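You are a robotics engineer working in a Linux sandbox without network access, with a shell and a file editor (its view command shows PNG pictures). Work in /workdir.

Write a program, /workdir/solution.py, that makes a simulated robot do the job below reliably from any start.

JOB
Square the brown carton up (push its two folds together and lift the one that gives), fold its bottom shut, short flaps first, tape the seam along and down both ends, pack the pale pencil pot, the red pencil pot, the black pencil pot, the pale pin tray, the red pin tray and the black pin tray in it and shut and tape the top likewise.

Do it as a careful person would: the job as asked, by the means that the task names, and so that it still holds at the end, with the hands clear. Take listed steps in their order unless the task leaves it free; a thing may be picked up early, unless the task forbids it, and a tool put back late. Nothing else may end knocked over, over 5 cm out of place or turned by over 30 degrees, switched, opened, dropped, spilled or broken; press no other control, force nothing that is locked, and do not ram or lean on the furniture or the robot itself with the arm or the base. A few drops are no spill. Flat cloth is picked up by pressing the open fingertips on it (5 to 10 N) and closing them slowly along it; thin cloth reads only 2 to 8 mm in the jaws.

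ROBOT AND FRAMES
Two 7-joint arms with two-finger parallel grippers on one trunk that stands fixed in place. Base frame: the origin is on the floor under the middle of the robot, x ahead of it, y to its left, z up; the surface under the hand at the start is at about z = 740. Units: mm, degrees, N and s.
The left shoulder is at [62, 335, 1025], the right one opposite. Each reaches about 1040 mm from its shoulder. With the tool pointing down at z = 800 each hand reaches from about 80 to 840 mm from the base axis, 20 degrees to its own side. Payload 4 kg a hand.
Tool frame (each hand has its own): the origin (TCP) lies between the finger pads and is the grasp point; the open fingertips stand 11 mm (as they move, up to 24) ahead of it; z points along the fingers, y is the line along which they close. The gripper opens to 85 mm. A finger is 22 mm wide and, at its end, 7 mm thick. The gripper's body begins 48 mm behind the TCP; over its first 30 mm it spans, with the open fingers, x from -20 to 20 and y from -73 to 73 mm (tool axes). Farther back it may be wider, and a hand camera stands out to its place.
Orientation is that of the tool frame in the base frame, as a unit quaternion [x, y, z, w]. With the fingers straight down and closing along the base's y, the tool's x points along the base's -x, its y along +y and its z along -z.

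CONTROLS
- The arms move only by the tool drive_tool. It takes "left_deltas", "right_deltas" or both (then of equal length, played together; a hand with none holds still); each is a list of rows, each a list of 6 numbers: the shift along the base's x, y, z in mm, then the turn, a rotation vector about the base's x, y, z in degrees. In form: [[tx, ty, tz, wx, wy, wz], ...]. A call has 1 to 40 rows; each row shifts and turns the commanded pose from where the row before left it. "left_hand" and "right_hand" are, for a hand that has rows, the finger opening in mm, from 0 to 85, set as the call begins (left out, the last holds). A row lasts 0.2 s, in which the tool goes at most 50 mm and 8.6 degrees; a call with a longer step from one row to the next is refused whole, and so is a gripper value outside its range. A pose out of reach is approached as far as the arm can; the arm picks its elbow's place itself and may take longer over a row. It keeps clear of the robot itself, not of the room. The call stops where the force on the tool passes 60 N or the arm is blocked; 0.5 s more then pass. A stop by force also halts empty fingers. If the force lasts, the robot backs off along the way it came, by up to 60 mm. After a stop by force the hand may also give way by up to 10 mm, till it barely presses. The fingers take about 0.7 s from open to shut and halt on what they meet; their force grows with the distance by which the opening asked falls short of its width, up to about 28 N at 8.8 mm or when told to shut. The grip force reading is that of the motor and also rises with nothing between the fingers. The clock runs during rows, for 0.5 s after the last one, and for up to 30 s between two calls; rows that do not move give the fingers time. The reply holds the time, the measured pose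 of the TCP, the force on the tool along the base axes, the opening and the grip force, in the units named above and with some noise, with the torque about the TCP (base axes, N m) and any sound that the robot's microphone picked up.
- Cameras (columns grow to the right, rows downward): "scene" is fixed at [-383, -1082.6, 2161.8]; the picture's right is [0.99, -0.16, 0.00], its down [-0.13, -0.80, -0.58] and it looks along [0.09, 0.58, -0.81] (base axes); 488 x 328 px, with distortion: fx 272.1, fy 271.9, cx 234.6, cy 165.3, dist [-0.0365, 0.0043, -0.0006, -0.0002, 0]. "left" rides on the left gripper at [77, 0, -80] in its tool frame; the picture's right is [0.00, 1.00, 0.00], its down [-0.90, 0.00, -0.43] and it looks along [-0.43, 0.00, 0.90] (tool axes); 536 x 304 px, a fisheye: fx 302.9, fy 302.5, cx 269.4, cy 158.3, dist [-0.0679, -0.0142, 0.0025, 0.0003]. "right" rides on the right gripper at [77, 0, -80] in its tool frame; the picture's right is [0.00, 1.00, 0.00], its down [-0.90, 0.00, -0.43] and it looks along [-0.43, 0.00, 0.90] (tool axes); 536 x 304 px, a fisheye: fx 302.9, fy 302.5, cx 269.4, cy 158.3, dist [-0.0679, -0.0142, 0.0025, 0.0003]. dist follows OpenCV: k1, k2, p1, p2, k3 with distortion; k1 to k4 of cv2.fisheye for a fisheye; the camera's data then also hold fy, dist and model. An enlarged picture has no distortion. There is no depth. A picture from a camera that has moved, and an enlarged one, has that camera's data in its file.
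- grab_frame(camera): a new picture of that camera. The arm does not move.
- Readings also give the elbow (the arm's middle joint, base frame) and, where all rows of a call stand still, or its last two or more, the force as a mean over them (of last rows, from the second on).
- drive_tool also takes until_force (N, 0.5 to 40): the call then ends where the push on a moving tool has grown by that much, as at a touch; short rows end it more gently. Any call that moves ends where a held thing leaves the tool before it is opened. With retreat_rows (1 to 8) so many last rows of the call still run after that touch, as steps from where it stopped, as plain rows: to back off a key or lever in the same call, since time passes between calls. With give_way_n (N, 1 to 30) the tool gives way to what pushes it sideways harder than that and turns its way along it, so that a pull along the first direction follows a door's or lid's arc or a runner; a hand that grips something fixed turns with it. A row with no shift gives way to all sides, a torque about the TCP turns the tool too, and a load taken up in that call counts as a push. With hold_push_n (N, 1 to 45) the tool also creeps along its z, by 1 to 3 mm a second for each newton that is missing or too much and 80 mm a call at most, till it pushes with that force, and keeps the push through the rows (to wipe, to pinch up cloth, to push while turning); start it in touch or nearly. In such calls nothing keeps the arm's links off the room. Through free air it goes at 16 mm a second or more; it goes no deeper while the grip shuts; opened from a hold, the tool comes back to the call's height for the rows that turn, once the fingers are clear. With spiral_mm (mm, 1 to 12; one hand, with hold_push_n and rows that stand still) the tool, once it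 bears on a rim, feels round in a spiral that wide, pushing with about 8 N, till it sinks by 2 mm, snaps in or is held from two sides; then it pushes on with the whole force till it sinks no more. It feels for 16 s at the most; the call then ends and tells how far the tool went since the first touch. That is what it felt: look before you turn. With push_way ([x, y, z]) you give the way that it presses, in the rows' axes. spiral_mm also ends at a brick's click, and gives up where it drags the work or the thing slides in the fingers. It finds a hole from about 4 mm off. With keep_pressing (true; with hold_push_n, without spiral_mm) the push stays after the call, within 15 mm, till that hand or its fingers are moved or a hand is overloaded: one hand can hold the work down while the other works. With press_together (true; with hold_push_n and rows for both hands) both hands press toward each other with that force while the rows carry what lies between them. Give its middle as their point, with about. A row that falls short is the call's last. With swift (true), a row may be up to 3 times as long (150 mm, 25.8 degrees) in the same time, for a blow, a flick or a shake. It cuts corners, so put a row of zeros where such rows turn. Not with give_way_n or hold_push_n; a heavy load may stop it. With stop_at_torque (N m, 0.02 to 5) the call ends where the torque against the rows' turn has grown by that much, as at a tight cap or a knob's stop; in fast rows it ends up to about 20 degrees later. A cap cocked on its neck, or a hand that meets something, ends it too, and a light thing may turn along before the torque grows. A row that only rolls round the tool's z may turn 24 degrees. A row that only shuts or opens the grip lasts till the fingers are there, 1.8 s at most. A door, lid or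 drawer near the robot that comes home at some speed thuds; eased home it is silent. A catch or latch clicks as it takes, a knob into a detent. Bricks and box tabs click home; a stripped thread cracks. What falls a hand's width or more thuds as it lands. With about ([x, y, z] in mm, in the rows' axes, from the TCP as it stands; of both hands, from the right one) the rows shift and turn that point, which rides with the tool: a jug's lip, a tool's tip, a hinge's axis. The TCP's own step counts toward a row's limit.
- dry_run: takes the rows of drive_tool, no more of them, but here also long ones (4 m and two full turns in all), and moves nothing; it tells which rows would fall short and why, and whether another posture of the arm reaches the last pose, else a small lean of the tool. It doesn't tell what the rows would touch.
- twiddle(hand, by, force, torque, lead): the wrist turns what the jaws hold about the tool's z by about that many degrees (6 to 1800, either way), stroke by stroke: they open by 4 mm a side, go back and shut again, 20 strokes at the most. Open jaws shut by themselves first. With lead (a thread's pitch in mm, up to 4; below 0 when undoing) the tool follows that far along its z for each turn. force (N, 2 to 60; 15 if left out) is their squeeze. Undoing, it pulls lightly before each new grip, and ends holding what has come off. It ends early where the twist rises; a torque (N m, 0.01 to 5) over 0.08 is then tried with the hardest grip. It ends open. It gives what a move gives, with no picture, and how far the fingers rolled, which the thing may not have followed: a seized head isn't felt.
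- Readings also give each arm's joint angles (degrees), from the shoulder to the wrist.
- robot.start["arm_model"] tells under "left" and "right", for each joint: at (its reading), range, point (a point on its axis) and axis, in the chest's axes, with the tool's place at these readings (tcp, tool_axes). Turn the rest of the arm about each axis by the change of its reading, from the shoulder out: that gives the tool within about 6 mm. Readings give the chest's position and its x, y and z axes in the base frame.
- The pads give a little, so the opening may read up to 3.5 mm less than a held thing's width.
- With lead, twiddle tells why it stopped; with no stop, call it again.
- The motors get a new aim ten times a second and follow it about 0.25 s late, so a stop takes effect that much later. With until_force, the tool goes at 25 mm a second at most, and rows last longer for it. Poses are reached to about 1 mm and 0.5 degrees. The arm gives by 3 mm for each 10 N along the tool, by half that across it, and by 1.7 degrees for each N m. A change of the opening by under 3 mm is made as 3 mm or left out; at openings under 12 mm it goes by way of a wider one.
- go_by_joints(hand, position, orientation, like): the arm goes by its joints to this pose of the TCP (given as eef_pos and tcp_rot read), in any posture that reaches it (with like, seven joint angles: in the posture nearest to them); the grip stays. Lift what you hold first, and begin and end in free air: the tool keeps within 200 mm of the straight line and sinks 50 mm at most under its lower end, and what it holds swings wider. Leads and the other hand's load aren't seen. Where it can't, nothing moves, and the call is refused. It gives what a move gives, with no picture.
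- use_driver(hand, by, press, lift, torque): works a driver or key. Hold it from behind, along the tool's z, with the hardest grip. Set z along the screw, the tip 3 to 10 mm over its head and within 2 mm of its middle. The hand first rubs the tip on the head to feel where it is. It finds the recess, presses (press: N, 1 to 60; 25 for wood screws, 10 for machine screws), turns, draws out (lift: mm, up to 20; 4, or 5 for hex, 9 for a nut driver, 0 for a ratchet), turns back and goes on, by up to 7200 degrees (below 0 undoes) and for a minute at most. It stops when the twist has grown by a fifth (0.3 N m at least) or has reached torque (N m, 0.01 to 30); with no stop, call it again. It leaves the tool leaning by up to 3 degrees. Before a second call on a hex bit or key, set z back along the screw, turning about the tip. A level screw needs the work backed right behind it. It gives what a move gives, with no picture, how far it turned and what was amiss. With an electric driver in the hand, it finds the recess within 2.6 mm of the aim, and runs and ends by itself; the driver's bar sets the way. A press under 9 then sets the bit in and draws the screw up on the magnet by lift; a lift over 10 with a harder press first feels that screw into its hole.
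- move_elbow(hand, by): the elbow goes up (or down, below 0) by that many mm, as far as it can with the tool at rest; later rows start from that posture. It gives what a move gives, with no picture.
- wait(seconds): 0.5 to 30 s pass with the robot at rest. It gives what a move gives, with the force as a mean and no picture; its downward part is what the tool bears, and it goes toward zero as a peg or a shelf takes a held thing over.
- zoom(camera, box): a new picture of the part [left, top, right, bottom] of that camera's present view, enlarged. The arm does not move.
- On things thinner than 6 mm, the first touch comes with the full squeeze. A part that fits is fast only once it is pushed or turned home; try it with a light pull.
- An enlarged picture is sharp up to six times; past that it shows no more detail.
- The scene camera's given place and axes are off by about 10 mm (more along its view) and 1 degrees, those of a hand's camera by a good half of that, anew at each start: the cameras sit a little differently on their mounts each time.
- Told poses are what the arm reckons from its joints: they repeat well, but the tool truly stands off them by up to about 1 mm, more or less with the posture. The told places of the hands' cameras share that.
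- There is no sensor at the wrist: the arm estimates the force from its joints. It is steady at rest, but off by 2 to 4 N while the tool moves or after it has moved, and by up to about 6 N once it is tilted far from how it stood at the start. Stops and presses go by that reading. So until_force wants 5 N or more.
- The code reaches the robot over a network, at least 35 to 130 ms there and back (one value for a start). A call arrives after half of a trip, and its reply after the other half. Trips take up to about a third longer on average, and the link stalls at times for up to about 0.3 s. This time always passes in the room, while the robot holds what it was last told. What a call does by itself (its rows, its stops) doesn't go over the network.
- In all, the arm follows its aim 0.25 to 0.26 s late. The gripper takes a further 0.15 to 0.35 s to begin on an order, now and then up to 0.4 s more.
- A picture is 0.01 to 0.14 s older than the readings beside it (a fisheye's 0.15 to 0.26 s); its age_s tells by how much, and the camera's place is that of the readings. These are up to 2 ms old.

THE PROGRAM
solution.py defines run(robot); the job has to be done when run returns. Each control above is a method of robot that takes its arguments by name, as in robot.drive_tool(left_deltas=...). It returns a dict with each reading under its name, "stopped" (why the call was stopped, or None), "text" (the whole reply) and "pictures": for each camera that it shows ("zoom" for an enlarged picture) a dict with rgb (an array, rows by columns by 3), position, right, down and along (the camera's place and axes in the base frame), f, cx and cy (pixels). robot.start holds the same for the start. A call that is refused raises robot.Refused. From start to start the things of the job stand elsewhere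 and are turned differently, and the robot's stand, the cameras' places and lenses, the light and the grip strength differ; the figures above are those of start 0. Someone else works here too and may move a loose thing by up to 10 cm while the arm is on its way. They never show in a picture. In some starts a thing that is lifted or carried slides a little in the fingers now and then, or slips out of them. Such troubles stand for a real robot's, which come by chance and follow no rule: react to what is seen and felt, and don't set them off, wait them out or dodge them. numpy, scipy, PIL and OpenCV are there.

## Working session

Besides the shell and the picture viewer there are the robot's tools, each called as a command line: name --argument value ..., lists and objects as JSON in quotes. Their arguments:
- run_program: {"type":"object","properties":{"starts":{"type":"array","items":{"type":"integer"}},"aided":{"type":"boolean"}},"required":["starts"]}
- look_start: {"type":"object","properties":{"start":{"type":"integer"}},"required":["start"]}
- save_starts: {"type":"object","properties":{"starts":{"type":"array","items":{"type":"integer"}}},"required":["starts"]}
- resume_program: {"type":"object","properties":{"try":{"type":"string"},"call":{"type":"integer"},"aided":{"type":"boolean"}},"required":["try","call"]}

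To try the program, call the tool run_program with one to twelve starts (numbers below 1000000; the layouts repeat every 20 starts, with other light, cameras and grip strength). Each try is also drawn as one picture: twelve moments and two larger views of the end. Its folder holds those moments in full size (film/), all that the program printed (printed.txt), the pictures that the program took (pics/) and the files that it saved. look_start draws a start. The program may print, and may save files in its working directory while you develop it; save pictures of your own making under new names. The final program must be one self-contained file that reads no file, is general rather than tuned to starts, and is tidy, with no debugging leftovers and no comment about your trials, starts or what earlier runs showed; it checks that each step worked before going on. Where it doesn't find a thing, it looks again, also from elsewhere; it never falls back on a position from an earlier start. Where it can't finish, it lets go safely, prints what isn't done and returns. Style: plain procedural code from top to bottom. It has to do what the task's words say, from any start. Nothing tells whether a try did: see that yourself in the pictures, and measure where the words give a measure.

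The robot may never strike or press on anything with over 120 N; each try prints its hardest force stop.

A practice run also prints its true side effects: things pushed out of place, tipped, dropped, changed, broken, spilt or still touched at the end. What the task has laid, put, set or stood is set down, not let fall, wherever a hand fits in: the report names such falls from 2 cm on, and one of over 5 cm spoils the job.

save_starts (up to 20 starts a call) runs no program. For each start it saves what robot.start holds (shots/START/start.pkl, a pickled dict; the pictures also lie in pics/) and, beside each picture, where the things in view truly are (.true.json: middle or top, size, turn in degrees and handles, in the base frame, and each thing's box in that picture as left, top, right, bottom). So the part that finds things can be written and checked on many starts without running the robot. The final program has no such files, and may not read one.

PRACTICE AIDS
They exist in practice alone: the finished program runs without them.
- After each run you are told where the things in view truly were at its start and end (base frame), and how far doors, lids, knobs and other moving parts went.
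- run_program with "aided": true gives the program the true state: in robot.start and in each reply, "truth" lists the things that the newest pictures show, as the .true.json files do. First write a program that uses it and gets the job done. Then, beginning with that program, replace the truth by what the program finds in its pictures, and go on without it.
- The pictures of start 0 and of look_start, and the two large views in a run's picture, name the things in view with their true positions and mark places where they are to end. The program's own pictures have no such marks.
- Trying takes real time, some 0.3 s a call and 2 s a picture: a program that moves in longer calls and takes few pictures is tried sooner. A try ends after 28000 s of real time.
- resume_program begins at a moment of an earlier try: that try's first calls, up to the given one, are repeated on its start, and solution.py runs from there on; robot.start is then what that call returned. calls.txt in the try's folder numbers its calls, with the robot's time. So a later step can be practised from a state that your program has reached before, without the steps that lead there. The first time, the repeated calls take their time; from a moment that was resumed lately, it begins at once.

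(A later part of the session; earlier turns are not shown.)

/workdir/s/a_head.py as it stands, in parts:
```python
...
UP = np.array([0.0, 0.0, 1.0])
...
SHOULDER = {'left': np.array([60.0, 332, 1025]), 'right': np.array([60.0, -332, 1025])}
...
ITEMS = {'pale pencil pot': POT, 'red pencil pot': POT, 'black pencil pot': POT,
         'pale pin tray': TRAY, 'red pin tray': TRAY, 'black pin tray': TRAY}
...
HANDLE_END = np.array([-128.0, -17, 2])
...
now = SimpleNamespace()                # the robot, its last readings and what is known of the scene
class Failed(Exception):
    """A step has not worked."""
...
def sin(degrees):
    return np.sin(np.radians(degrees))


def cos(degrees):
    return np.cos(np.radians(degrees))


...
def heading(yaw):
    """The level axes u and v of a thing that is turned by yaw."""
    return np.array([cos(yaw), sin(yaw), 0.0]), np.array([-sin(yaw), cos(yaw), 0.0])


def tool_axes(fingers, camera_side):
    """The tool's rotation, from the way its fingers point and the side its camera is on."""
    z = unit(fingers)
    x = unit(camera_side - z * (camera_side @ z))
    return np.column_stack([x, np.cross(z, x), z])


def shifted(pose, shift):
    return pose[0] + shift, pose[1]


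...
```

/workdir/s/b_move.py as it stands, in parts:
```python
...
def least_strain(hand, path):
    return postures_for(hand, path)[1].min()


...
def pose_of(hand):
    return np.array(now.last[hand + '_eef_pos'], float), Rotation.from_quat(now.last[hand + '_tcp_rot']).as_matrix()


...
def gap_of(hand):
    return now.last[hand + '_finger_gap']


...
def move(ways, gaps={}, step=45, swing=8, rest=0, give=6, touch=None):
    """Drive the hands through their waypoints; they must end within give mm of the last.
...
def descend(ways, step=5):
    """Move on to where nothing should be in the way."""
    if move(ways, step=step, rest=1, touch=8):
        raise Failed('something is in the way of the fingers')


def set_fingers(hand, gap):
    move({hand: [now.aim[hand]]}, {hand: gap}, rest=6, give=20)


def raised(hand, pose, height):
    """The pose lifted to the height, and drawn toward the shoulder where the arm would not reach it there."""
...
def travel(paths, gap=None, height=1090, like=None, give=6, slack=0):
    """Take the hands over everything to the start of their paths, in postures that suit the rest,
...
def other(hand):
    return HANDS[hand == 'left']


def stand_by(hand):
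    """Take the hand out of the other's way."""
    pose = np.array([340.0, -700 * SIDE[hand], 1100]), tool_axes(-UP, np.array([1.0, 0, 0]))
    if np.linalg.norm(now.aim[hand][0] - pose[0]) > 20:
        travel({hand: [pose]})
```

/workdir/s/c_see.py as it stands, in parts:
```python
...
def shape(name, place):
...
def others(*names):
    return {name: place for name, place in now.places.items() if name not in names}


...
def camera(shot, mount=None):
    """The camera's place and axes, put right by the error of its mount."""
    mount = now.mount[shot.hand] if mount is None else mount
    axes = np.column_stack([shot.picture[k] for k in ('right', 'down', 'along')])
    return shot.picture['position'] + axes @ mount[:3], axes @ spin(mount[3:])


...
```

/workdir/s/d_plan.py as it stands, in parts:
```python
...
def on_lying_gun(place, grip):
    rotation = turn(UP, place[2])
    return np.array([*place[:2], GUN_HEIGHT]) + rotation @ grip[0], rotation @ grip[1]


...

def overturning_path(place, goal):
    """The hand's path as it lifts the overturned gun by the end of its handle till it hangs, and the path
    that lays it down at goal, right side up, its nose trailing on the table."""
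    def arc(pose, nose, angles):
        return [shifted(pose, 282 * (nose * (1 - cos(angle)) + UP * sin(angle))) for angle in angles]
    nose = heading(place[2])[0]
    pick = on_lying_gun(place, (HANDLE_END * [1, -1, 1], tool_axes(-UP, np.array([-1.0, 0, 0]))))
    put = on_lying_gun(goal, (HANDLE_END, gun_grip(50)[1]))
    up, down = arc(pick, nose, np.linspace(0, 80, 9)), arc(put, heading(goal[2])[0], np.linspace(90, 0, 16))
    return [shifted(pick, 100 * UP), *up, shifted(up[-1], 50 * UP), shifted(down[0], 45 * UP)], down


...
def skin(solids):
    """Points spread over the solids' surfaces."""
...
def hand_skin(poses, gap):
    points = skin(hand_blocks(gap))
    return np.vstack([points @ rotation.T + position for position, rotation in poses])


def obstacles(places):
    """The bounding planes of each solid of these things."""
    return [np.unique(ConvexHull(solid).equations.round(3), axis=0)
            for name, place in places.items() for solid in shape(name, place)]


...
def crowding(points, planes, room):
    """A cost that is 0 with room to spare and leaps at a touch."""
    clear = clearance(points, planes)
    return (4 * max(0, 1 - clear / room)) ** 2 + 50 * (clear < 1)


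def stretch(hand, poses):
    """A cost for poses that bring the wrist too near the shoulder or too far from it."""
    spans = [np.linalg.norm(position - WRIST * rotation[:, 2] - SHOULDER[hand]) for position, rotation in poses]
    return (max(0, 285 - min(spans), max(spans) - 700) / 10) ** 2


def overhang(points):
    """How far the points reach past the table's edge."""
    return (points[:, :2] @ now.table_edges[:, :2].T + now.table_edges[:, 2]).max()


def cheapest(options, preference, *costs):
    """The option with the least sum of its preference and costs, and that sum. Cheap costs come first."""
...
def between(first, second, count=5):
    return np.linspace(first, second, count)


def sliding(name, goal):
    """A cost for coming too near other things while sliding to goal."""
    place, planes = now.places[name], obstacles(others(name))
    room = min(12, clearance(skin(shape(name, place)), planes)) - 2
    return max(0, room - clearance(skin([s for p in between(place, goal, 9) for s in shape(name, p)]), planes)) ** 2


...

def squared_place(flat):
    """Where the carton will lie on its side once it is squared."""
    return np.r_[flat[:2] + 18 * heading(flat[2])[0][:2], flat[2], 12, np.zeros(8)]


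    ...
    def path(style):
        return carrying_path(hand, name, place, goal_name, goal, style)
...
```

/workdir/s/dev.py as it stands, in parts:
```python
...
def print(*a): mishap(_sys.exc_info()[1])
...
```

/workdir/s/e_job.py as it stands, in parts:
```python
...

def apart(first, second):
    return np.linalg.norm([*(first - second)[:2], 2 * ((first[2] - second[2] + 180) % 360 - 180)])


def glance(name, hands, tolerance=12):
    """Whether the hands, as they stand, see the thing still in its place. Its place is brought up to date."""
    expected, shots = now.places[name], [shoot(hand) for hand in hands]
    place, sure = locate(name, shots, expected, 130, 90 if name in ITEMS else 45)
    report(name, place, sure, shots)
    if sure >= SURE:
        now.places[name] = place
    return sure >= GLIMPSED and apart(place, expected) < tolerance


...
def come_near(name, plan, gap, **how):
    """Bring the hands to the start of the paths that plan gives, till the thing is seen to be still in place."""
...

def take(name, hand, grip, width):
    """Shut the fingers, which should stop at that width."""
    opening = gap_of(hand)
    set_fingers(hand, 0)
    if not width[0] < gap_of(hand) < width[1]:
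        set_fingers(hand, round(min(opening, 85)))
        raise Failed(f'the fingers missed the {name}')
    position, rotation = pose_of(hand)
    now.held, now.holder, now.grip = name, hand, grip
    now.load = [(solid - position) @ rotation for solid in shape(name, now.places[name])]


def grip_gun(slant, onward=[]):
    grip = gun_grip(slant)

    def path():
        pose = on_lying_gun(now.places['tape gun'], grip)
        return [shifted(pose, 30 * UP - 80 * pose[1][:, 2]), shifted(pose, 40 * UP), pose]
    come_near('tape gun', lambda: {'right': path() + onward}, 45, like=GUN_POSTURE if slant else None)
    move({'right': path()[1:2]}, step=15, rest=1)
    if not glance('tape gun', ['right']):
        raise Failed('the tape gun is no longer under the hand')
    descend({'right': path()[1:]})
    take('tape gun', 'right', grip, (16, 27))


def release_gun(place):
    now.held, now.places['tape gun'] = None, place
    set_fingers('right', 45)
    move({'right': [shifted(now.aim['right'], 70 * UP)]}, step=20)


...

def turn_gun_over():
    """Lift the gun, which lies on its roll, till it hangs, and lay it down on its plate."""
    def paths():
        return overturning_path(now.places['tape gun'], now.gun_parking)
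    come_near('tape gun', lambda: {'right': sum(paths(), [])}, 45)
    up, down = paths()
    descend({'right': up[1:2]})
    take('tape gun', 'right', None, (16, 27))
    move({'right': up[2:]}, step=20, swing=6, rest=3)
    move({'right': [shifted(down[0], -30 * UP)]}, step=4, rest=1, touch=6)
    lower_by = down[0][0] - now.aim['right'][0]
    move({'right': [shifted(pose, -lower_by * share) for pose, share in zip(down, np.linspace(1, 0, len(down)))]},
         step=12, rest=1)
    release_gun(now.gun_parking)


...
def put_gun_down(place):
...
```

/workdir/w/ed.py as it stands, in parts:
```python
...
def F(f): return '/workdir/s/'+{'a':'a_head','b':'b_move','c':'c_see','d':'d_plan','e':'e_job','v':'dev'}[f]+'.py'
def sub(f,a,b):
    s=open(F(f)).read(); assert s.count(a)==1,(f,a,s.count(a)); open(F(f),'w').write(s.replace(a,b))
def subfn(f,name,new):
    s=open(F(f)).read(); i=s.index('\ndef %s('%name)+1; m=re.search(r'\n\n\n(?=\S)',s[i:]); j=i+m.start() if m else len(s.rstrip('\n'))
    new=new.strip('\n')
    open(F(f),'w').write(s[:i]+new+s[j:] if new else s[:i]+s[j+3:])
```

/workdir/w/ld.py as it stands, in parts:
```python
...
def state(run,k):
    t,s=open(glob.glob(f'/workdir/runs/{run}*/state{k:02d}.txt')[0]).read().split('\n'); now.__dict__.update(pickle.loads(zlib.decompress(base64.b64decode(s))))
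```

```bash
cd /workdir; sed -n 351,700p s/e_job.py; cat s/dev.py; cat w/mk.py w/fin.py w/ld.py w/ed.py w/tr.sh
```

```text
    if carton() == 'lying carton' and now.places[carton()][4] > 45:
        stand_bottom_up()
    if carton() == 'inverted carton':
        now.packing_place = work_place(carton(), 'upright carton')
        carry('lying carton', resting_place(now.packing_place))
    carry('upright carton', now.packing_place)


# ---------------------------------------------------------------- the flaps

def with_flaps(name, *angles):
    return np.r_[now.places[name][:4], angles, now.places[name][8:]]


def fold_flaps(name):
    """Fold the short flaps in and hold them, then fold the long flaps over them."""
    top, u, v = top_of(name)
    angles = dict(zip(('left', 'right', 'near', 'far'), now.places[name][4:8]))

    def leaning(angle, camera_side):
        return tool_axes(-UP * cos(angle) + u * sin(angle), camera_side)

    def short(hand, angle, stand_off=0, lean=-22):
        point, normal = flap_face(top + 26 * v, SIDE[hand] * u, True, angle,
                                  np.interp(angle, [55, 90], [64, 42 if hand == 'left' else 66]))
        point = point + normal * (1.5 + stand_off)
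        if hand == 'left':
            return touching(point, normal, leaning(35, -u))
        return touching(point, normal, leaning(lean, v), 85, 1)

    def long(hand, angle, press=0):
        """A push on its face would shove the light carton along, so a long flap is taken down by its edge."""
        out = SIDE[hand] * v
        point, _ = flap_face(top + (-68 if hand == 'left' else 45) * u, out, False, angle,
                             FLAP - np.interp(angle, [10, 35, 70], [7, 2.5, 0]))
        point = point + (1.5 * abs(sin(angle)) - press) * UP + np.interp(angle, [0, 60, 90], [2, 3, 18]) * out
        return touching(point, UP, leaning(35, v)) if hand == 'left' else touching(point, UP, leaning(0, v), 85)

    def fold_long(hand, start):
        over = shifted(long(hand, start), 28 * UP)
        move({hand: [raised(hand, now.aim[hand], over[0][2]), over]}, step=25)
        move({hand: [long(hand, start)]}, step=5, give=12)
        stopped = move({hand: [long(hand, angle) for angle in np.linspace(start, 90, 18)] + [long(hand, 90, 8)]},
                       step=8, rest=3, give=15, touch=35)
        report('fold', None, 0, [])
        if not stopped and force_on(hand)[2] < 6 or pose_of(hand)[0][2] > long(hand, 90)[0][2] + 6:
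            raise Failed('a long flap has not come down')
    begin = min(angles['left'], angles['right'], 0)
    travel({hand: [shifted(short(hand, begin, 22), 70 * UP), short(hand, 95, lean=0), long(hand, 0), long(hand, 90)]
            for hand in HANDS}, 85)
    check_still(name, HANDS)
    set_fingers('left', 0)
    now.outcomes = [(name, with_flaps(name, *state)) for state in (
        (48, 48, angles['near'], angles['far']), (88, 88, 50, angles['far']), (88, 88, 50, 50))]
    if max(angles['near'], angles['far']) < 30:
        descend({hand: [short(hand, begin, 22)] for hand in HANDS})
        move({hand: [short(hand, angle) for angle in np.linspace(begin - 5, 95, 16)] + [short(hand, 95, lean=0)]
              for hand in HANDS}, step=8, swing=4, give=12)
    fold_long('left', angles['near'])
    fold_long('right', angles['far'])
    move({hand: [shifted(now.aim[hand], 90 * UP)] for hand in HANDS}, step=12)
    look_for(now.outcomes[::-1])
    if now.places[name][4:6].min() < 65 or now.places[name][6:8].min() < 25:
        raise Failed('the flaps have sprung open')


def spread_long_flaps():
    """Bend both long flaps outward, so that a hand gets down between them."""
    name = 'upright carton'
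    top, u, v = top_of(name)

    def inside(hand, angle):
        point, normal = flap_face(top, SIDE[hand] * v, False, angle, 66)
        return touching(point - 1.5 * normal, -normal, tool_axes(-UP * cos(30) - SIDE[hand] * u * sin(30), -v))
    travel({hand: [shifted(inside(hand, 22), 70 * UP), inside(hand, -42)] for hand in HANDS}, 0)
    check_still(name, HANDS)
    move({hand: [inside(hand, 22)] for hand in HANDS}, step=15)
    move({hand: [inside(hand, angle) for angle in np.linspace(15, -42, 12)] for hand in HANDS}, step=8, rest=2, give=12)
    move({hand: [inside(hand, -25), inside(hand, 0), shifted(inside(hand, 0), 60 * UP)] for hand in HANDS}, step=12)
    look_for([(name, with_flaps(name, 0, 0, -16, -16))])


# ---------------------------------------------------------------- taping

def tape_is_on(name):
    """Whether the tape shows all along the seam and well down both ends."""
    look_for([(name, with_flaps(name, 90, 90, 90, 90))], (300, -30, 350))
    top, u, v = top_of(name)
    seam = np.any([tape_shows(shot, top + 2 * UP + between(-102 * u, 102 * u, 30), v) for shot in now.shots], axis=0)
    ends = taped_ends(name, now.places[name], now.shots)
    report('tape', np.array([seam.mean(), *ends]), 0, [])
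    return seam.mean() > 0.9 and ends.min() > 0.75


def lay_tape(name):
    """One strip: up the right end, along the seam and down the left end, where it is torn off."""
    top, u, v = top_of(name)

    def on_wall(*where):
        return roller_on_wall(top, u, now.grip, *where)

    def on_top(*where):
        return roller_on_top(top, u, now.grip, *where)

    def roll(*poses, step=5):
        now.heard = ''
        move({'right': poses}, step=step, swing=4, rest=2, give=20)
        report('roll', None, now.heard.count('rip'), [])
        if gap_of('right') > 28:
            raise Failed('the tape gun has twisted in the fingers')

    def press(pose_at, normal):
        """Set the roller down with the force that lays tape. Returns the stand-off at which it has it."""
        free, stand_off = force_on('right'), 0
        for count in range(6):
            roll(pose_at(stand_off), step=3)
            missing = 8 - (force_on('right') - free) @ normal
            if abs(missing) < 1.5 + 0.3 * count:
                return stand_off
            stand_off -= np.clip(missing, -5, 5) * (1 if missing > 6 else 0.6)
        raise Failed('the roller does not find the carton')

    if apart(now.places['tape gun'], now.gun_parking) > 30:
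        slide_gun(handy_place())
    grip_gun(50)
    carry_gun(taping_path(name, now.places[name])[:2])
    command('move_elbow', hand='right', by=80)
    check_grip()
    straddle, steady = steadying_poses(name, now.places[name])
    travel({'left': [shifted(straddle, 90 * UP), straddle, shifted(straddle, 40 * UP), shifted(steady, 40 * UP), steady]}, 80)
    check_still(name, ['left'])
    now.outcomes = [(name, with_flaps(name, 90, 90, 90, 90))]
    move({'left': [shifted(straddle, -17 * UP)]}, step=7, give=25)

    move({'right': [on_wall(1, -LEG, 0, 20)]}, step=25)
    roll(on_wall(1, -LEG, 0, 7))
    stand_off = press(lambda s: on_wall(1, -LEG, 8, s), u)
    roll(on_wall(1, -6, 8, stand_off))
    roll(on_top(110, 120, 0, 6), on_top(104, 118, 0, 6), step=3)
    stand_off = press(lambda s: on_top(104, 118, 8, s), UP)
    roll(on_top(0, 118, 8, stand_off))

    move({'left': [shifted(straddle, 40 * UP)]}, {'left': 85}, step=10)
    move({'left': [shifted(steady, 40 * UP), shifted(steady, 8 * UP)]}, {'left': 0}, step=20, give=25)
    move({'left': [shifted(steady, -17 * UP)]}, step=4, give=25)
    roll(*[on_top(0, pitch, 2, stand_off) for pitch in np.linspace(118, 40, 12)], step=45)
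    command('move_elbow', hand='right', by=200)
    check_grip()
    roll(on_top(0, 40, 8, stand_off), on_top(-101, 38, 8, stand_off))
    command('move_elbow', hand='right', by=200)
    roll(on_wall(-1, 8, 0, 2), on_wall(-1, 0, 0, 2), step=3)
    stand_off = press(lambda s: on_wall(-1, -8, 8, s - 6), -u)
    roll(on_wall(-1, -LEG, 8, stand_off - 6))
    roll(on_wall(-1, -LEG, 0, 10), on_wall(-1, -LEG, 0, 95), step=8)

    move({'left': [shifted(steady, 40 * UP)]}, step=10, give=25)
    move({'left': [shifted(steady, 200 * UP + [0, 150, 0])]}, give=np.inf)
    move({'right': [on_wall(-1, 50, 0, 70)]}, step=25)
    carry_gun([on_top(170, 100, 0, 35)])
    put_gun_down(now.gun_parking)


def tape_seam(name):
    if not (now.outcomes and tape_is_on(name)):
        lay_tape(name)
        if not tape_is_on(name):
            raise Failed('the tape does not cover the seam and both ends')
    if apart(now.places['tape gun'], now.gun_parking) > 30:
        bring_gun(now.gun_parking)


# ---------------------------------------------------------------- packing

def lower(hand, put):
    """Lower a pot or tray to its pose, feeling round for a way where it catches. Returns whether it stands."""
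    for count, nudge in enumerate([(0, 0), (0, 0), (-6, 0), (6, 0), (0, -6), (0, 6), *product((-9, 9), (-6, 6))]):
        goal = shifted(put, put[1] @ [*nudge, 0])
        move({hand: [shifted(goal, UP * (now.aim[hand][0][2] - goal[0][2]))]}, step=5, give=10)
        move({hand: [shifted(goal, -4 * UP)]}, step=5, rest=1, touch=6, give=10)
        report('put', None, pose_of(hand)[0][2] - put[0][2], [])
        if pose_of(hand)[0][2] < put[0][2] + (26 if count else 8):
            return True
        move({hand: [shifted(now.aim[hand], 8 * UP)]}, step=5, give=10)
    return False


def shift_item(name):
    """Take a pot or tray by one of its walls and set it down in the carton, or on its way there."""
    choice = []

    def path():
        return item_path(name, *choice[1:])

    def approach():
        choice[:] = packing_choice(name)
        stand_by(other(choice[0]))
        return {choice[0]: path()}
    come_near(name, approach, 24, height=1020)
    hand, _, goal = choice
    move({hand: [shifted(path()[1], 52 * UP)]}, step=20, rest=1)
    if not glance(name, [hand], 8):
        raise Failed(f'the {name} is no longer under the hand')
    if move({hand: path()[1:2]}, step=5, rest=1, touch=8):
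        if name in now.fallen:
            now.places[name] = np.r_[now.places[name], UPSIDE_DOWN]
            return
        raise Failed('something is in the way of the fingers')
    take(name, hand, (path()[1], None), (2, 9))
    move({hand: path()[2:-1]}, step=30, rest=1)
    expected = now.places[carton()]
    if goal is None and glance(carton(), [hand], 16):
        now.places[carton()] = expected
    above, put = path()[-2:]
    move({hand: [above]})
    if not lower(hand, put):
        raise Failed(f'the {name} does not go down into its place')
    now.held, now.places = None, others(name) | ({} if goal is None else {name: goal})
    set_fingers(hand, 15)
    move({hand: [shifted(now.aim[hand], 25 * UP)]}, step=8)
    move({hand: [above]}, step=25)


def tip_item(name):
    """Give a pot or tray that has fallen over a quarter turn toward standing open side up."""
    hand, goal, leans, flip = tipping_choice(name)
    stand_by(other(hand))
    come_near(name, lambda: {hand: tipping_path(name, goal, leans, flip)}, 72, height=1020)
    path = tipping_path(name, goal, leans, flip)
    descend({hand: path[1:2]})
    take(name, hand, (path[1], None), (27, 56))
    move({hand: path[2:-1]}, step=25, swing=6)
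    move({hand: [shifted(path[-1], -4 * UP)]}, step=5, rest=1, touch=6, give=10)
    now.held, place = None, tipped(goal, leans)
    set_fingers(hand, 72)
    move({hand: path[-2:-1]}, step=15)
    opening = turn(UP, place[2]) @ spin(place[3:]) @ UP
    if leans[0] != leans[1]:
        place = place[:3] if opening[2] > 0.5 else np.r_[place[:2], np.degrees(np.arctan2(*opening[1::-1])), ON_SIDE]
    now.places[name] = place
    look_at(name)


def pack(name):
    for _ in range(9):
        if len(now.places[name]) > 3:
            tip_item(name)
        else:
            shift_item(name)
        if name not in now.places:
            return
    raise Failed(f'the {name} does not get into the carton')


# ---------------------------------------------------------------- the job

def withdraw():
    """After a mishap: give way to whatever presses, set down what is held, and take the hands up and aside."""
    for hand in HANDS:
        push = force_on(hand) * [1, 1, 0]
        if np.linalg.norm(push) > 7:
            move({hand: [shifted(now.aim[hand], 20 * unit(push))]}, step=8, give=np.inf)
    for hand in HANDS:
        move({hand: [shifted(now.aim[hand], 40 * UP)]}, step=10, give=np.inf)
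        move({hand: [raised(hand, now.aim[hand], 1090)]}, step=25, rest=1, give=np.inf)
        now.aim[hand] = pose_of(hand)
    if now.held == 'tape gun' and now.grip is None:
        move({'right': [shifted(now.aim['right'], -400 * UP)]}, step=5, touch=10, give=np.inf)
        now.lost, now.lost_at = 'tape gun', pose_of('right')[0]
        release_gun(now.gun_parking)
    elif now.held == 'tape gun':
        stand_by('left')
        put_gun_down(now.gun_parking)
    elif now.held:
        hand, pose = now.holder, now.grip[0]
        travel({hand: [shifted(pose, 40 * UP), pose]})
        move({hand: [shifted(pose, -4 * UP)]}, step=4, touch=6, give=10)
        now.held = None
        set_fingers(hand, 24)
    for hand in sorted(HANDS, key=lambda hand: SIDE[hand] * now.aim[hand][0][1] > 0):
        stand_by(hand)


def look_again():
    """Find the carton as it was, or as the step that went wrong may have left it, and what has been lost."""
    look_for([(carton(), now.places[carton()])] + now.outcomes)
    if now.lost:
        now.fallen.add(now.lost)
        place = now.places[now.lost]
        now.places[now.lost] = np.r_[(place[:2] + now.lost_at[:2]) / 2, place[2]]
        look_at(now.lost)
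        now.lost = None
    right_gun()


def attempt(what, step):
    """Do a step, over again where it goes wrong. Returns whether it is done."""
    now.outcomes = []
    for count in range(5):
        try:
            if count:
                withdraw()
                look_again()
            step()
            return True
        except (Failed, now.robot.Refused) as trouble:
            print(f'Trouble while trying to {what}: {trouble}')
    return False


def begin(robot):
    now.robot, now.last, now.held, now.lost, now.heard = robot, robot.start, None, None, ''
    now.aim = {hand: pose_of(hand) for hand in HANDS}
    now.mount = {hand: np.zeros(6) for hand in HANDS}
    now.table_colour, now.fallen = {}, set()
    read_arms(robot.start)


STEPS = [('find the things', survey),
         ('make room for the carton', park_gun),
         ('square the carton up', square_up),
         ('stand it bottom up', stand_bottom_up),
         ('fold its bottom shut', lambda: fold_flaps('inverted carton')),
         ('tape its bottom', lambda: tape_seam('inverted carton')),
         ('stand it upright', stand_upright),
         ('open its top', spread_long_flaps),
         *[(f'pack the {name}', lambda name=name: pack(name)) for name in ITEMS],
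         ('fold its top shut', lambda: fold_flaps('upright carton')),
         ('tape its top', lambda: tape_seam('upright carton')),
         ('put the tape gun back', lambda: bring_gun(now.gun_home))]


def run(robot):
    begin(robot)
    for done, (what, step) in enumerate(STEPS):
        if not attempt(what, step):
            print('Not done:', '; '.join(what for what, _ in STEPS[done:]))
            break
    with suppress(Failed, robot.Refused):
        withdraw()


import pickle, base64, traceback, time as _time, zlib
np.set_printoptions(precision=1, suppress=True, linewidth=200)
def log(s): open('log.txt', 'a').write(s + '\n')
def truths():
    return {t['name'].replace('brown carton ', '').replace('brown carton', 'carton'): t for t in getattr(now, 'truth', [])}
def report(name, place, sure, shots, solids=None):
    T = truths(); s = ''
    if name in ITEMS or name == 'tape gun':
        t = T.get('red tape gun' if name == 'tape gun' else name)
        if t: per = 90 if 'pot' in name else 360 if 'gun' in name else 180; s = 'err %s' % np.r_[place[:2] - t['centre'][:2], (place[2] - t['yaw'] + per / 2) % per - per / 2]
    elif name in SQUARED:
        ws = [np.array(T[w]['centre']) for w in ('left wall', 'right wall') if w in T]
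        if len(ws) == 2: s = 'err %s' % (carton_frame(name, place)[0] - (ws[0] + ws[1]) / 2)
        s += ' ' + ' '.join(f"{n.replace(' flap','').replace('bottom','B').replace('top','T').replace(' wall','W').replace(' ','')[0]}{n.split()[1][0]}={v['now']:.0f}" for n, v in sorted(T.items(), key=lambda e: e[0].split()[1:2]) if 'now' in v and n not in ('back wall', 'right wall'))
    elif name == 'grip' and 'red tape gun' in T:
        t = T['red tape gun']; p, R = pose_of('right'); g = now.grip[0] + place[:3], spin(place[3:]) @ now.grip[1]; Rg = R @ g[1].T; pg = p - Rg @ g[0]
        s = 'true centre %s handle %s' % (Rg.T @ (t['centre'] - pg), Rg.T @ (t['handles'][0] - pg) - [-93.4, -17, 0])
    elif place is None: s = 'F %s %s' % (force_on('left'), force_on('right'))
    log('  %.0f %s %s %.2f %s' % (now.last['time'], name, '' if place is None else place.round().astype(int) if len(place) > 6 else place, sure, s))
    if shots:
        now.count += 1; ims = []
        for shot in shots:
            im = np.ascontiguousarray(shot.picture['rgb'][:, :, ::-1]); so = solids or shape(name, place)
            w, n = outline(so, shot)
            for q in project(shot, w @ np.vstack(so)): cv2.circle(im, tuple(q.round().astype(int).tolist()), 0, (0, 255, 255), -1)
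            ims.append(im)
        cv2.imwrite('v%03d_%s.png' % (now.count, name.replace(' ', '_')), np.hstack(ims))
        pickle.dump((name, place, [(s.hand, s.picture, s.hands) for s in shots], now.mount, now.table_colour, now.truth), open('v%03d.pkl' % now.count, 'wb'))
def shoot(hand):
    r = now.robot.grab_frame(camera=hand)
    if now.truth_time != now.last['time']: now.truth, now.truth_time = [], now.last['time']
    now.truth = now.truth + r.get('truth', [])
    hands = {h: (pose_of(h), gap_of(h)) for h in HANDS}
    shot = read_picture(hand, r['pictures'][hand], hands)
    return shot
KEEP = ('fallen', 'mount', 'table_colour', 'places', 'table_edges', 'gun_home', 'gun_parking', 'held', 'holder', 'grip', 'load', 'packing_place', 'lie')
def run(robot):
    begin(robot); now.scene = SNAP and robot.grab_frame(camera="scene")["pictures"]["scene"]; now.count = 0; now.truth = []; now.truth_time = -1
    if STATE: now.__dict__.update(pickle.loads(zlib.decompress(base64.b64decode(STATE))))
    exec(PATCH)
    for i, (what, step) in list(enumerate(STEPS))[FIRST:LAST]:
        t0 = _time.process_time(); log('%d %s t %.1f' % (i, what, now.last['time']))
        try:
            if not attempt(what, step): _print('GAVE UP at', i, what); return
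        except Exception:
            mishap(_sys.exc_info()[1], True); return
        open('state%02d.txt' % (i + 1), 'w').write('%s\n%s' % (now.last['time'], base64.b64encode(zlib.compress(pickle.dumps({k: getattr(now, k) for k in KEEP if hasattr(now, k)}))).decode()))
    if LAST > 17: withdraw(); _print('DONE', now.last['time'])
import sys as _sys
class Enough(Exception): pass
def mishap(trouble, last=False):
    tb = traceback.extract_tb(_sys.exc_info()[2]); now.mishaps = getattr(now, 'mishaps', 0) + 1
    s = ' '.join(['%.0f' % now.last['time'], '>'.join('%s:%d' % (f.name, f.lineno) for f in tb[1:] if f.name not in ('attempt', '<lambda>')), str(trouble)[:110], *[l[:150] for l in now.last['text'].split('\n') if 'reach' in l or 'heard' in l]])
    _print(s); log('!! ' + s)
    if now.mishaps >= MISHAPS and not last: raise Enough()
_print = print
def print(*a): mishap(_sys.exc_info()[1])
JOINTS = True
_command = command
def command(control, **arguments):
    try: stopped = _command(control, **arguments)
    except now.robot.Refused as e:
        open('trace.txt', 'a').write('%.1f REFUSED %s %s %s\n' % (now.last['time'], arguments.get('hand'), np.round(arguments.get('like', 0)), str(e)[:60])); raise
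    f = _sys._getframe(1)
    while f.f_code.co_name in ('move', 'set_fingers', 'roll', 'command', 'travel', 'descend', 'press', 'change_posture', '<genexpr>'): f = f.f_back
    T = {t['name'].replace('brown carton ', '').replace('brown carton', 'carton'): t for t in now.last.get('truth', [])}
    s = '%.1f %s:%d' % (now.last['time'], f.f_code.co_name, f.f_lineno - f.f_code.co_firstlineno)
    for h in HANDS:
        if h + '_deltas' in arguments or arguments.get('hand') == h or stopped: s += ' %s%s F%s g%.0f' % (h[0].upper(), pose_of(h)[0].round().astype(int), force_on(h).round().astype(int), gap_of(h)) + (' J%s E%s' % (np.round(now.last[h + '_joint angles']).astype(int), np.round(now.last[h + '_elbow']).astype(int)) if JOINTS else '')
    s += ' |' + ' '.join(f"{n.split()[0][0]}{n.split()[1][0]}={v['now']:.0f}" for n, v in sorted(T.items(), key=lambda e: e[0].split()[1:2]) if 'now' in v and n not in ('back wall', 'right wall'))
    for n in ('carton', now.held and now.held.replace('tape gun', 'red tape gun')):
        if n in T: s += ' %s y%.0f t%.0f' % (np.round(T[n]['centre']).astype(int), T[n]['yaw'], T[n]['tilt'])
    s += ''.join(' ' + l for l in now.last['text'].split('\n') if l.startswith('heard')) + (' STOP ' + stopped[:60] if stopped else '')
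    open('trace.txt', 'a').write(' '.join(s.split()) + '\n')
    if f.f_code.co_name in SNAP:
        X = next((np.r_[p[:2], 860] for n, p in now.places.items() if 'carton' in n)); p = now.scene
        d = X - p['position']; x, y, z = d @ p['right'], d @ p['down'], d @ p['along']; u, v = p['cx'] + p['f'] * x / z, p['cy'] + p['f'] * y / z; h = 260 * p['f'] / np.linalg.norm(d)
        r = now.robot.zoom(camera='scene', box=[int(u - h), int(v - h), int(u + h), int(v + h)])
        cv2.imwrite('z%06.1f.png' % now.last['time'], r['pictures']['zoom']['rgb'][:, :, ::-1])
    return stopped
import sys,glob,re,os
# [SNAP=fn,fn] mk.py LAST            : from the start up to step LAST
# mk.py LAST RUN FIRST  : resume from the state that RUN saved before step FIRST
src=''.join(open(f'/workdir/s/{f}.py').read() for f in ('a_head','b_move','c_see','d_plan','e_job','dev'))
last=int(sys.argv[1]); state='';first=0
if len(sys.argv)>2:
    d=glob.glob(f'/workdir/runs/{sys.argv[2]}*')[0]; first=int(sys.argv[3]); t,state=open(f'{d}/state{first:02d}.txt').read().split('\n')
    print(d,'time',t); L=open(d+'/calls.txt').read().splitlines()
    print('\n'.join(l[:110] for l in L if re.search(r'\b%s\b'%re.escape(t),l[:40])))
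snap=[s for s in os.environ.get('SNAP','').split(',') if s]
open('/workdir/solution.py','w').write(src+f'\nSTATE={state!r}\nFIRST={os.environ.get("FIRST",first)}\nLAST={last}\nSNAP={snap!r}\nMISHAPS={os.environ.get("MISHAPS",4)}\nPATCH={os.environ.get("PATCH","")!r}\n')
compile(open('/workdir/solution.py').read(),'s','exec')
import re
src=''.join(open(f'/workdir/s/{f}.py').read() for f in ('a_head','b_move','c_see','d_plan','e_job'))
src=re.sub(r'^ *report\(.*\n','',src,flags=re.M)
compile(src,'s','exec'); open('/workdir/solution.py','w').write(src); print(len(src.splitlines()),'lines')
import pickle,sys,glob
src=''.join(open(f'/workdir/s/{f}.py').read() for f in ('a_head','b_move','c_see','d_plan','e_job'))
exec(compile(src,'s','exec'))
np.set_printoptions(precision=2,suppress=True,linewidth=200)
now.held=now.lost=None
def load(p):
    name,place,sh,now.mount,now.table_colour,now.truth=pickle.load(open(glob.glob('/workdir/runs/'+p+'.pkl')[0],'rb'))
    return name,place,[read_picture(*s) for s in sh]
import zlib,base64,time
read_arms(pickle.load(open('/workdir/shots/3/start.pkl','rb')))
def state(run,k):
    t,s=open(glob.glob(f'/workdir/runs/{run}*/state{k:02d}.txt')[0]).read().split('\n'); now.__dict__.update(pickle.loads(zlib.decompress(base64.b64decode(s))))
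import re
def F(f): return '/workdir/s/'+{'a':'a_head','b':'b_move','c':'c_see','d':'d_plan','e':'e_job','v':'dev'}[f]+'.py'
def sub(f,a,b):
    s=open(F(f)).read(); assert s.count(a)==1,(f,a,s.count(a)); open(F(f),'w').write(s.replace(a,b))
def subfn(f,name,new):
    s=open(F(f)).read(); i=s.index('\ndef %s('%name)+1; m=re.search(r'\n\n\n(?=\S)',s[i:]); j=i+m.start() if m else len(s.rstrip('\n'))
    new=new.strip('\n')
    open(F(f),'w').write(s[:i]+new+s[j:] if new else s[:i]+s[j+3:])
#!/bin/bash
# tr.sh from to [j|f|jf]
f=$(ls -d /workdir/runs/* | tail -1); [ -n "$RUN" ] && f=$(ls -d /workdir/runs/$RUN)
awk -v a=${1:-0} -v b=${2:-99999} '$1>=a && $1<=b' $f/trace.txt | { [[ $3 == *j* ]] && cat || sed 's/ J\[[^]]*\] E\[[^]]*\]//g'; } | { [[ $3 == *f* ]] && cat || sed -E 's/[a-z][bt]=[-0-9]+ ?//g'; } | sed 's/\[ /[/g' | cut -c1-260
```

```bash
cd /workdir/w; cat > e20.py <<'EOF'
from ed import *
subfn('d','overturning_path','''
def overturning_path(goal, flip):
    """The hand's path as it lifts the overturned gun by the end of its handle till it hangs, and the path
    that lays it down at goal, right side up, over its nose."""
    ahead, nose = np.array([flip, 0.0, 0]), heading(goal[2])[0]
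    pick = on_lying_gun(now.places['tape gun'], (HANDLE_END * [1, -1, 1], tool_axes(-UP, -ahead)))
    put = on_lying_gun(goal, (HANDLE_END, tool_axes(-UP, ahead)))
    down = [shifted(put, 282 * (nose * (1 - cos(angle)) + UP * sin(angle))) for angle in np.linspace(90, 0, 16)]
    over = shifted(down[0], 35 * UP)
    return [shifted(pick, 100 * UP), pick, raised('right', pick, over[0][2]), over], down
''')
sub('d','''def squared_place(flat):''','''def overturning_choice():
    """Where best to lay the overturned gun down, and the side for the hand's camera."""
    planes = obstacles(others('tape gun'))

    def footing(option):
        body, (up, down) = skin(shape('tape gun', option[0])), overturning_path(*option)
        trail = between(up[2][0], up[3][0], 9)[:, None] - np.outer([100, 200, 280], UP)
        return ((max(0, overhang(body) + 15) / 4) ** 2 + crowding(np.vstack([body, hand_skin(down[::3], 45)]), planes, 25)
                + crowding(np.vstack(trail), planes, 90) + stretch('right', up + down))
    options = [(np.r_[now.gun_parking[:2] + (x, y), yaw], flip) for x in range(-200, 101, 50)
               for y in range(-100, 201, 50) for yaw in range(-90, 91, 30) for flip in (-1, 1)]
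    return cheapest(options, lambda option: apart(option[0], now.gun_parking) / 60, footing,
                    lambda option: least_strain('right', sum(overturning_path(*option), [])[::1]))[0]


def squared_place(flat):''')
sub('d',"[])[::1]))[0]","[])))[0]")
s=open(F('e')).read()
i=s.index('def apart('); j=s.index('def glance(')
fn=s[i:j]; open(F('e'),'w').write(s[:i]+s[j:])
sub('d','def sliding(name, goal):',fn+'def sliding(name, goal):')
subfn('e','turn_gun_over','''
def turn_gun_over():
    """Lift the gun, which lies on its roll, till it hangs, and lay it down on its plate."""
    goal, flip = overturning_choice()
    come_near('tape gun', lambda: {'right': sum(overturning_path(goal, flip), [])}, 45)
    up, down = overturning_path(goal, flip)
    descend({'right': up[1:2]})
    take('tape gun', 'right', None, (16, 27))
    move({'right': up[2:]}, step=20, swing=6, rest=3, give=15)
    move({'right': [shifted(down[0], -30 * UP)]}, step=4, rest=1, touch=6, give=15)
    lower_by = down[0][0] - now.aim['right'][0]
    move({'right': [shifted(pose, -lower_by * share) for pose, share in zip(down, np.linspace(1, 0, len(down)))]},
         step=12, rest=1, give=15)
    release_gun(goal)
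''')
EOF
python3 e20.py; python3 lint.py; cat > t5.py <<'EOF'
from ld import *
for run in ('073_start1/','073_start18/','073_start2/'):
    state(run.rstrip('/')+'/../'+run.rstrip('/'),5) if 0 else None
    t,s=open(f'/workdir/runs/{run}state05.txt').read().split('\n'); now.__dict__.update(pickle.loads(zlib.decompress(base64.b64decode(s))))
    print(run, now.gun_parking, {k:v[:3] for k,v in now.places.items() if 'carton' in k})
    for yaw in (0,60,110,170,-100,-40):
        now.places['tape gun']=np.r_[590,-650,yaw,180,0,0]
        t=time.time(); g,f=overturning_choice(); p=sum(overturning_path(g,f),[])
        print(yaw,g,f,round(least_strain('right',p),1),round(stretch('right',p),1),round(time.time()-t,1))
EOF
python3 t5.py
```

```text
undefined set()
unused ['run'] []
long [(232, 126), (978, 126), (1169, 126), (1590, 126)] 1799
073_start1/ [ 585.7  -651.14   30.  ] {'inverted carton': array([ 418.23, -336.69,  -82.85])}
0 [ 485.7  -651.14   60.  ] -1 0.6 0.0 3.4
60 [ 535.7  -651.14   60.  ] 1 3.3 2.2 13.4
110 [ 535.7  -651.14   60.  ] 1 6.4 8.9 16.3
170 [ 585.7  -651.14   60.  ] -1 200.0 36.6 20.6
-100 [ 535.7  -651.14   60.  ] -1 2.2 0.6 8.5
-40 [ 485.7  -651.14   60.  ] -1 0.6 0.0 2.4
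073_start18/ [ 617.28 -676.3   -16.87] {'inverted carton': array([ 440.41, -336.46,  -83.7 ])}
0 [ 467.28 -676.3    60.  ] -1 0.6 0.0 6.8
60 [ 467.28 -626.3    30.  ] 1 3.2 2.2 13.1
110 [ 517.28 -676.3    60.  ] 1 6.4 8.9 15.5
170 [ 517.28 -676.3    30.  ] -1 200.0 36.6 21.3
-100 [ 467.28 -626.3    30.  ] -1 2.1 0.6 9.4
-40 [ 467.28 -676.3    60.  ] -1 0.6 0.0 6.7
073_start2/ [ 498.65 -690.36    0.  ] {'inverted carton': array([ 415.15, -337.91,  -81.35])}
0 [ 448.65 -690.36   60.  ] -1 0.6 0.0 3.6
60 [ 448.65 -690.36   30.  ] 1 3.2 2.2 9.2
110 [ 448.65 -690.36   30.  ] 1 6.4 8.9 11.7
170 [ 498.65 -690.36   30.  ] -1 200.0 36.6 17.6
-100 [ 448.65 -640.36   30.  ] -1 2.1 0.6 12.3
-40 [ 448.65 -690.36   60.  ] -1 0.6 0.0 4.1
```

```bash
cd /workdir/w; cat > e21.py <<'EOF'
from ed import *
sub('d','''    ahead, nose = np.array([flip, 0.0, 0]), heading(goal[2])[0]
    pick = on_lying_gun(now.places['tape gun'], (HANDLE_END * [1, -1, 1], tool_axes(-UP, -ahead)))
''','''    place, ahead, nose = now.places['tape gun'], np.array([flip, 0.0, 0]), heading(goal[2])[0]
    lean = max(0, heading(place[2])[0][:2] @ (SHOULDER['right'][:2] - place[:2]) / 1500)
    pick = on_lying_gun(place, (HANDLE_END * [1, -1, 1], tool_axes([-lean, 0, -1], -ahead)))
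''')
sub('e','''    if now.held == 'tape gun' and now.grip is None:
        move({'right': [shifted(now.aim['right'], -400 * UP)]}, step=5, touch=10, give=np.inf)
        now.lost, now.lost_at = 'tape gun', pose_of('right')[0]
        release_gun(now.gun_parking)
    elif now.held == 'tape gun':
        stand_by('left')
        put_gun_down(now.gun_parking)
    elif now.held:
        hand, pose = now.holder, now.grip[0]
        travel({hand: [shifted(pose, 40 * UP), pose]})
        move({hand: [shifted(pose, -4 * UP)]}, step=4, touch=6, give=10)
        now.held = None
        set_fingers(hand, 24)
''','''    if now.held:
        stand_by(other(now.holder))
    if now.held == 'tape gun' and now.grip:
        with suppress(Failed):
            put_gun_down(now.gun_parking)
    if now.held:
        put_back()
''')
sub('e','''def withdraw():''','''def put_back():
    """Lower what is held, by feel, where it was taken from, and let go."""
    hand, name = now.holder, now.held
    position, rotation = now.taken_at if name in ITEMS else (now.taken_at[0], now.aim[hand][1])
    move({hand: [raised(hand, (position, rotation), 1090)]}, step=25, give=np.inf)
    if name in ITEMS:
        move({hand: [(position + 50 * UP, rotation)]}, step=25, give=np.inf)
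    move({hand: [(position - 4 * UP, rotation)]}, step=5, touch=7, give=np.inf)
    now.held, now.lost, now.lost_at = None, name, position
    set_fingers(hand, round(gap_of(hand) + 20))


def withdraw():''')
sub('e','''    now.held, now.holder, now.grip = name, hand, grip
''','''    now.held, now.holder, now.grip, now.taken_at = name, hand, grip, (position, rotation)
''')
sub('e','def take(name, hand, grip, width):','def take(name, hand, width, grip=None):')
sub('e',"take('tape gun', 'right', grip, (16, 27))","take('tape gun', 'right', (16, 27), grip)")
sub('e',"take('tape gun', 'right', None, (16, 27))","take('tape gun', 'right', (16, 27))")
sub('e',"take(name, hand, (path()[1], None), (2, 9))","take(name, hand, (2, 9))")
sub('e',"take(name, hand, (path[1], None), (27, 56))","take(name, hand, (27, 56))")
sub('e','''        raise Failed(f'the fingers missed the {name}')
    position, rotation = pose_of(hand)''','''        raise Failed(f'the fingers missed the {name}')
    position, rotation = pose_of(hand)''')
sub('v',"'holder', 'grip',","'holder', 'taken_at', 'grip',")
EOF
python3 e21.py; python3 lint.py; python3 t5.py | grep -E "start|^170|^110"; cd ..; cp -r s s_bak6; MISHAPS=7 python3 w/mk.py 18
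```

```text
undefined set()
unused ['run'] []
long [(232, 126), (979, 126), (1170, 126), (1591, 126)] 1806
073_start1/ [ 585.7  -651.14   30.  ] {'inverted carton': array([ 418.23, -336.69,  -82.85])}
110 [ 485.7  -651.14   60.  ] 1 0.8 2.2 9.4
170 [ 485.7  -651.14   60.  ] 1 0.8 2.2 8.6
073_start18/ [ 617.28 -676.3   -16.87] {'inverted carton': array([ 440.41, -336.46,  -83.7 ])}
110 [ 467.28 -676.3    60.  ] 1 0.8 2.2 9.1
170 [ 467.28 -676.3    60.  ] 1 0.8 2.2 10.8
073_start2/ [ 498.65 -690.36    0.  ] {'inverted carton': array([ 415.15, -337.91,  -81.35])}
110 [ 448.65 -690.36   60.  ] 1 0.8 2.2 7.6
170 [ 448.65 -740.36   60.  ] 1 0.8 2.2 6.9
```

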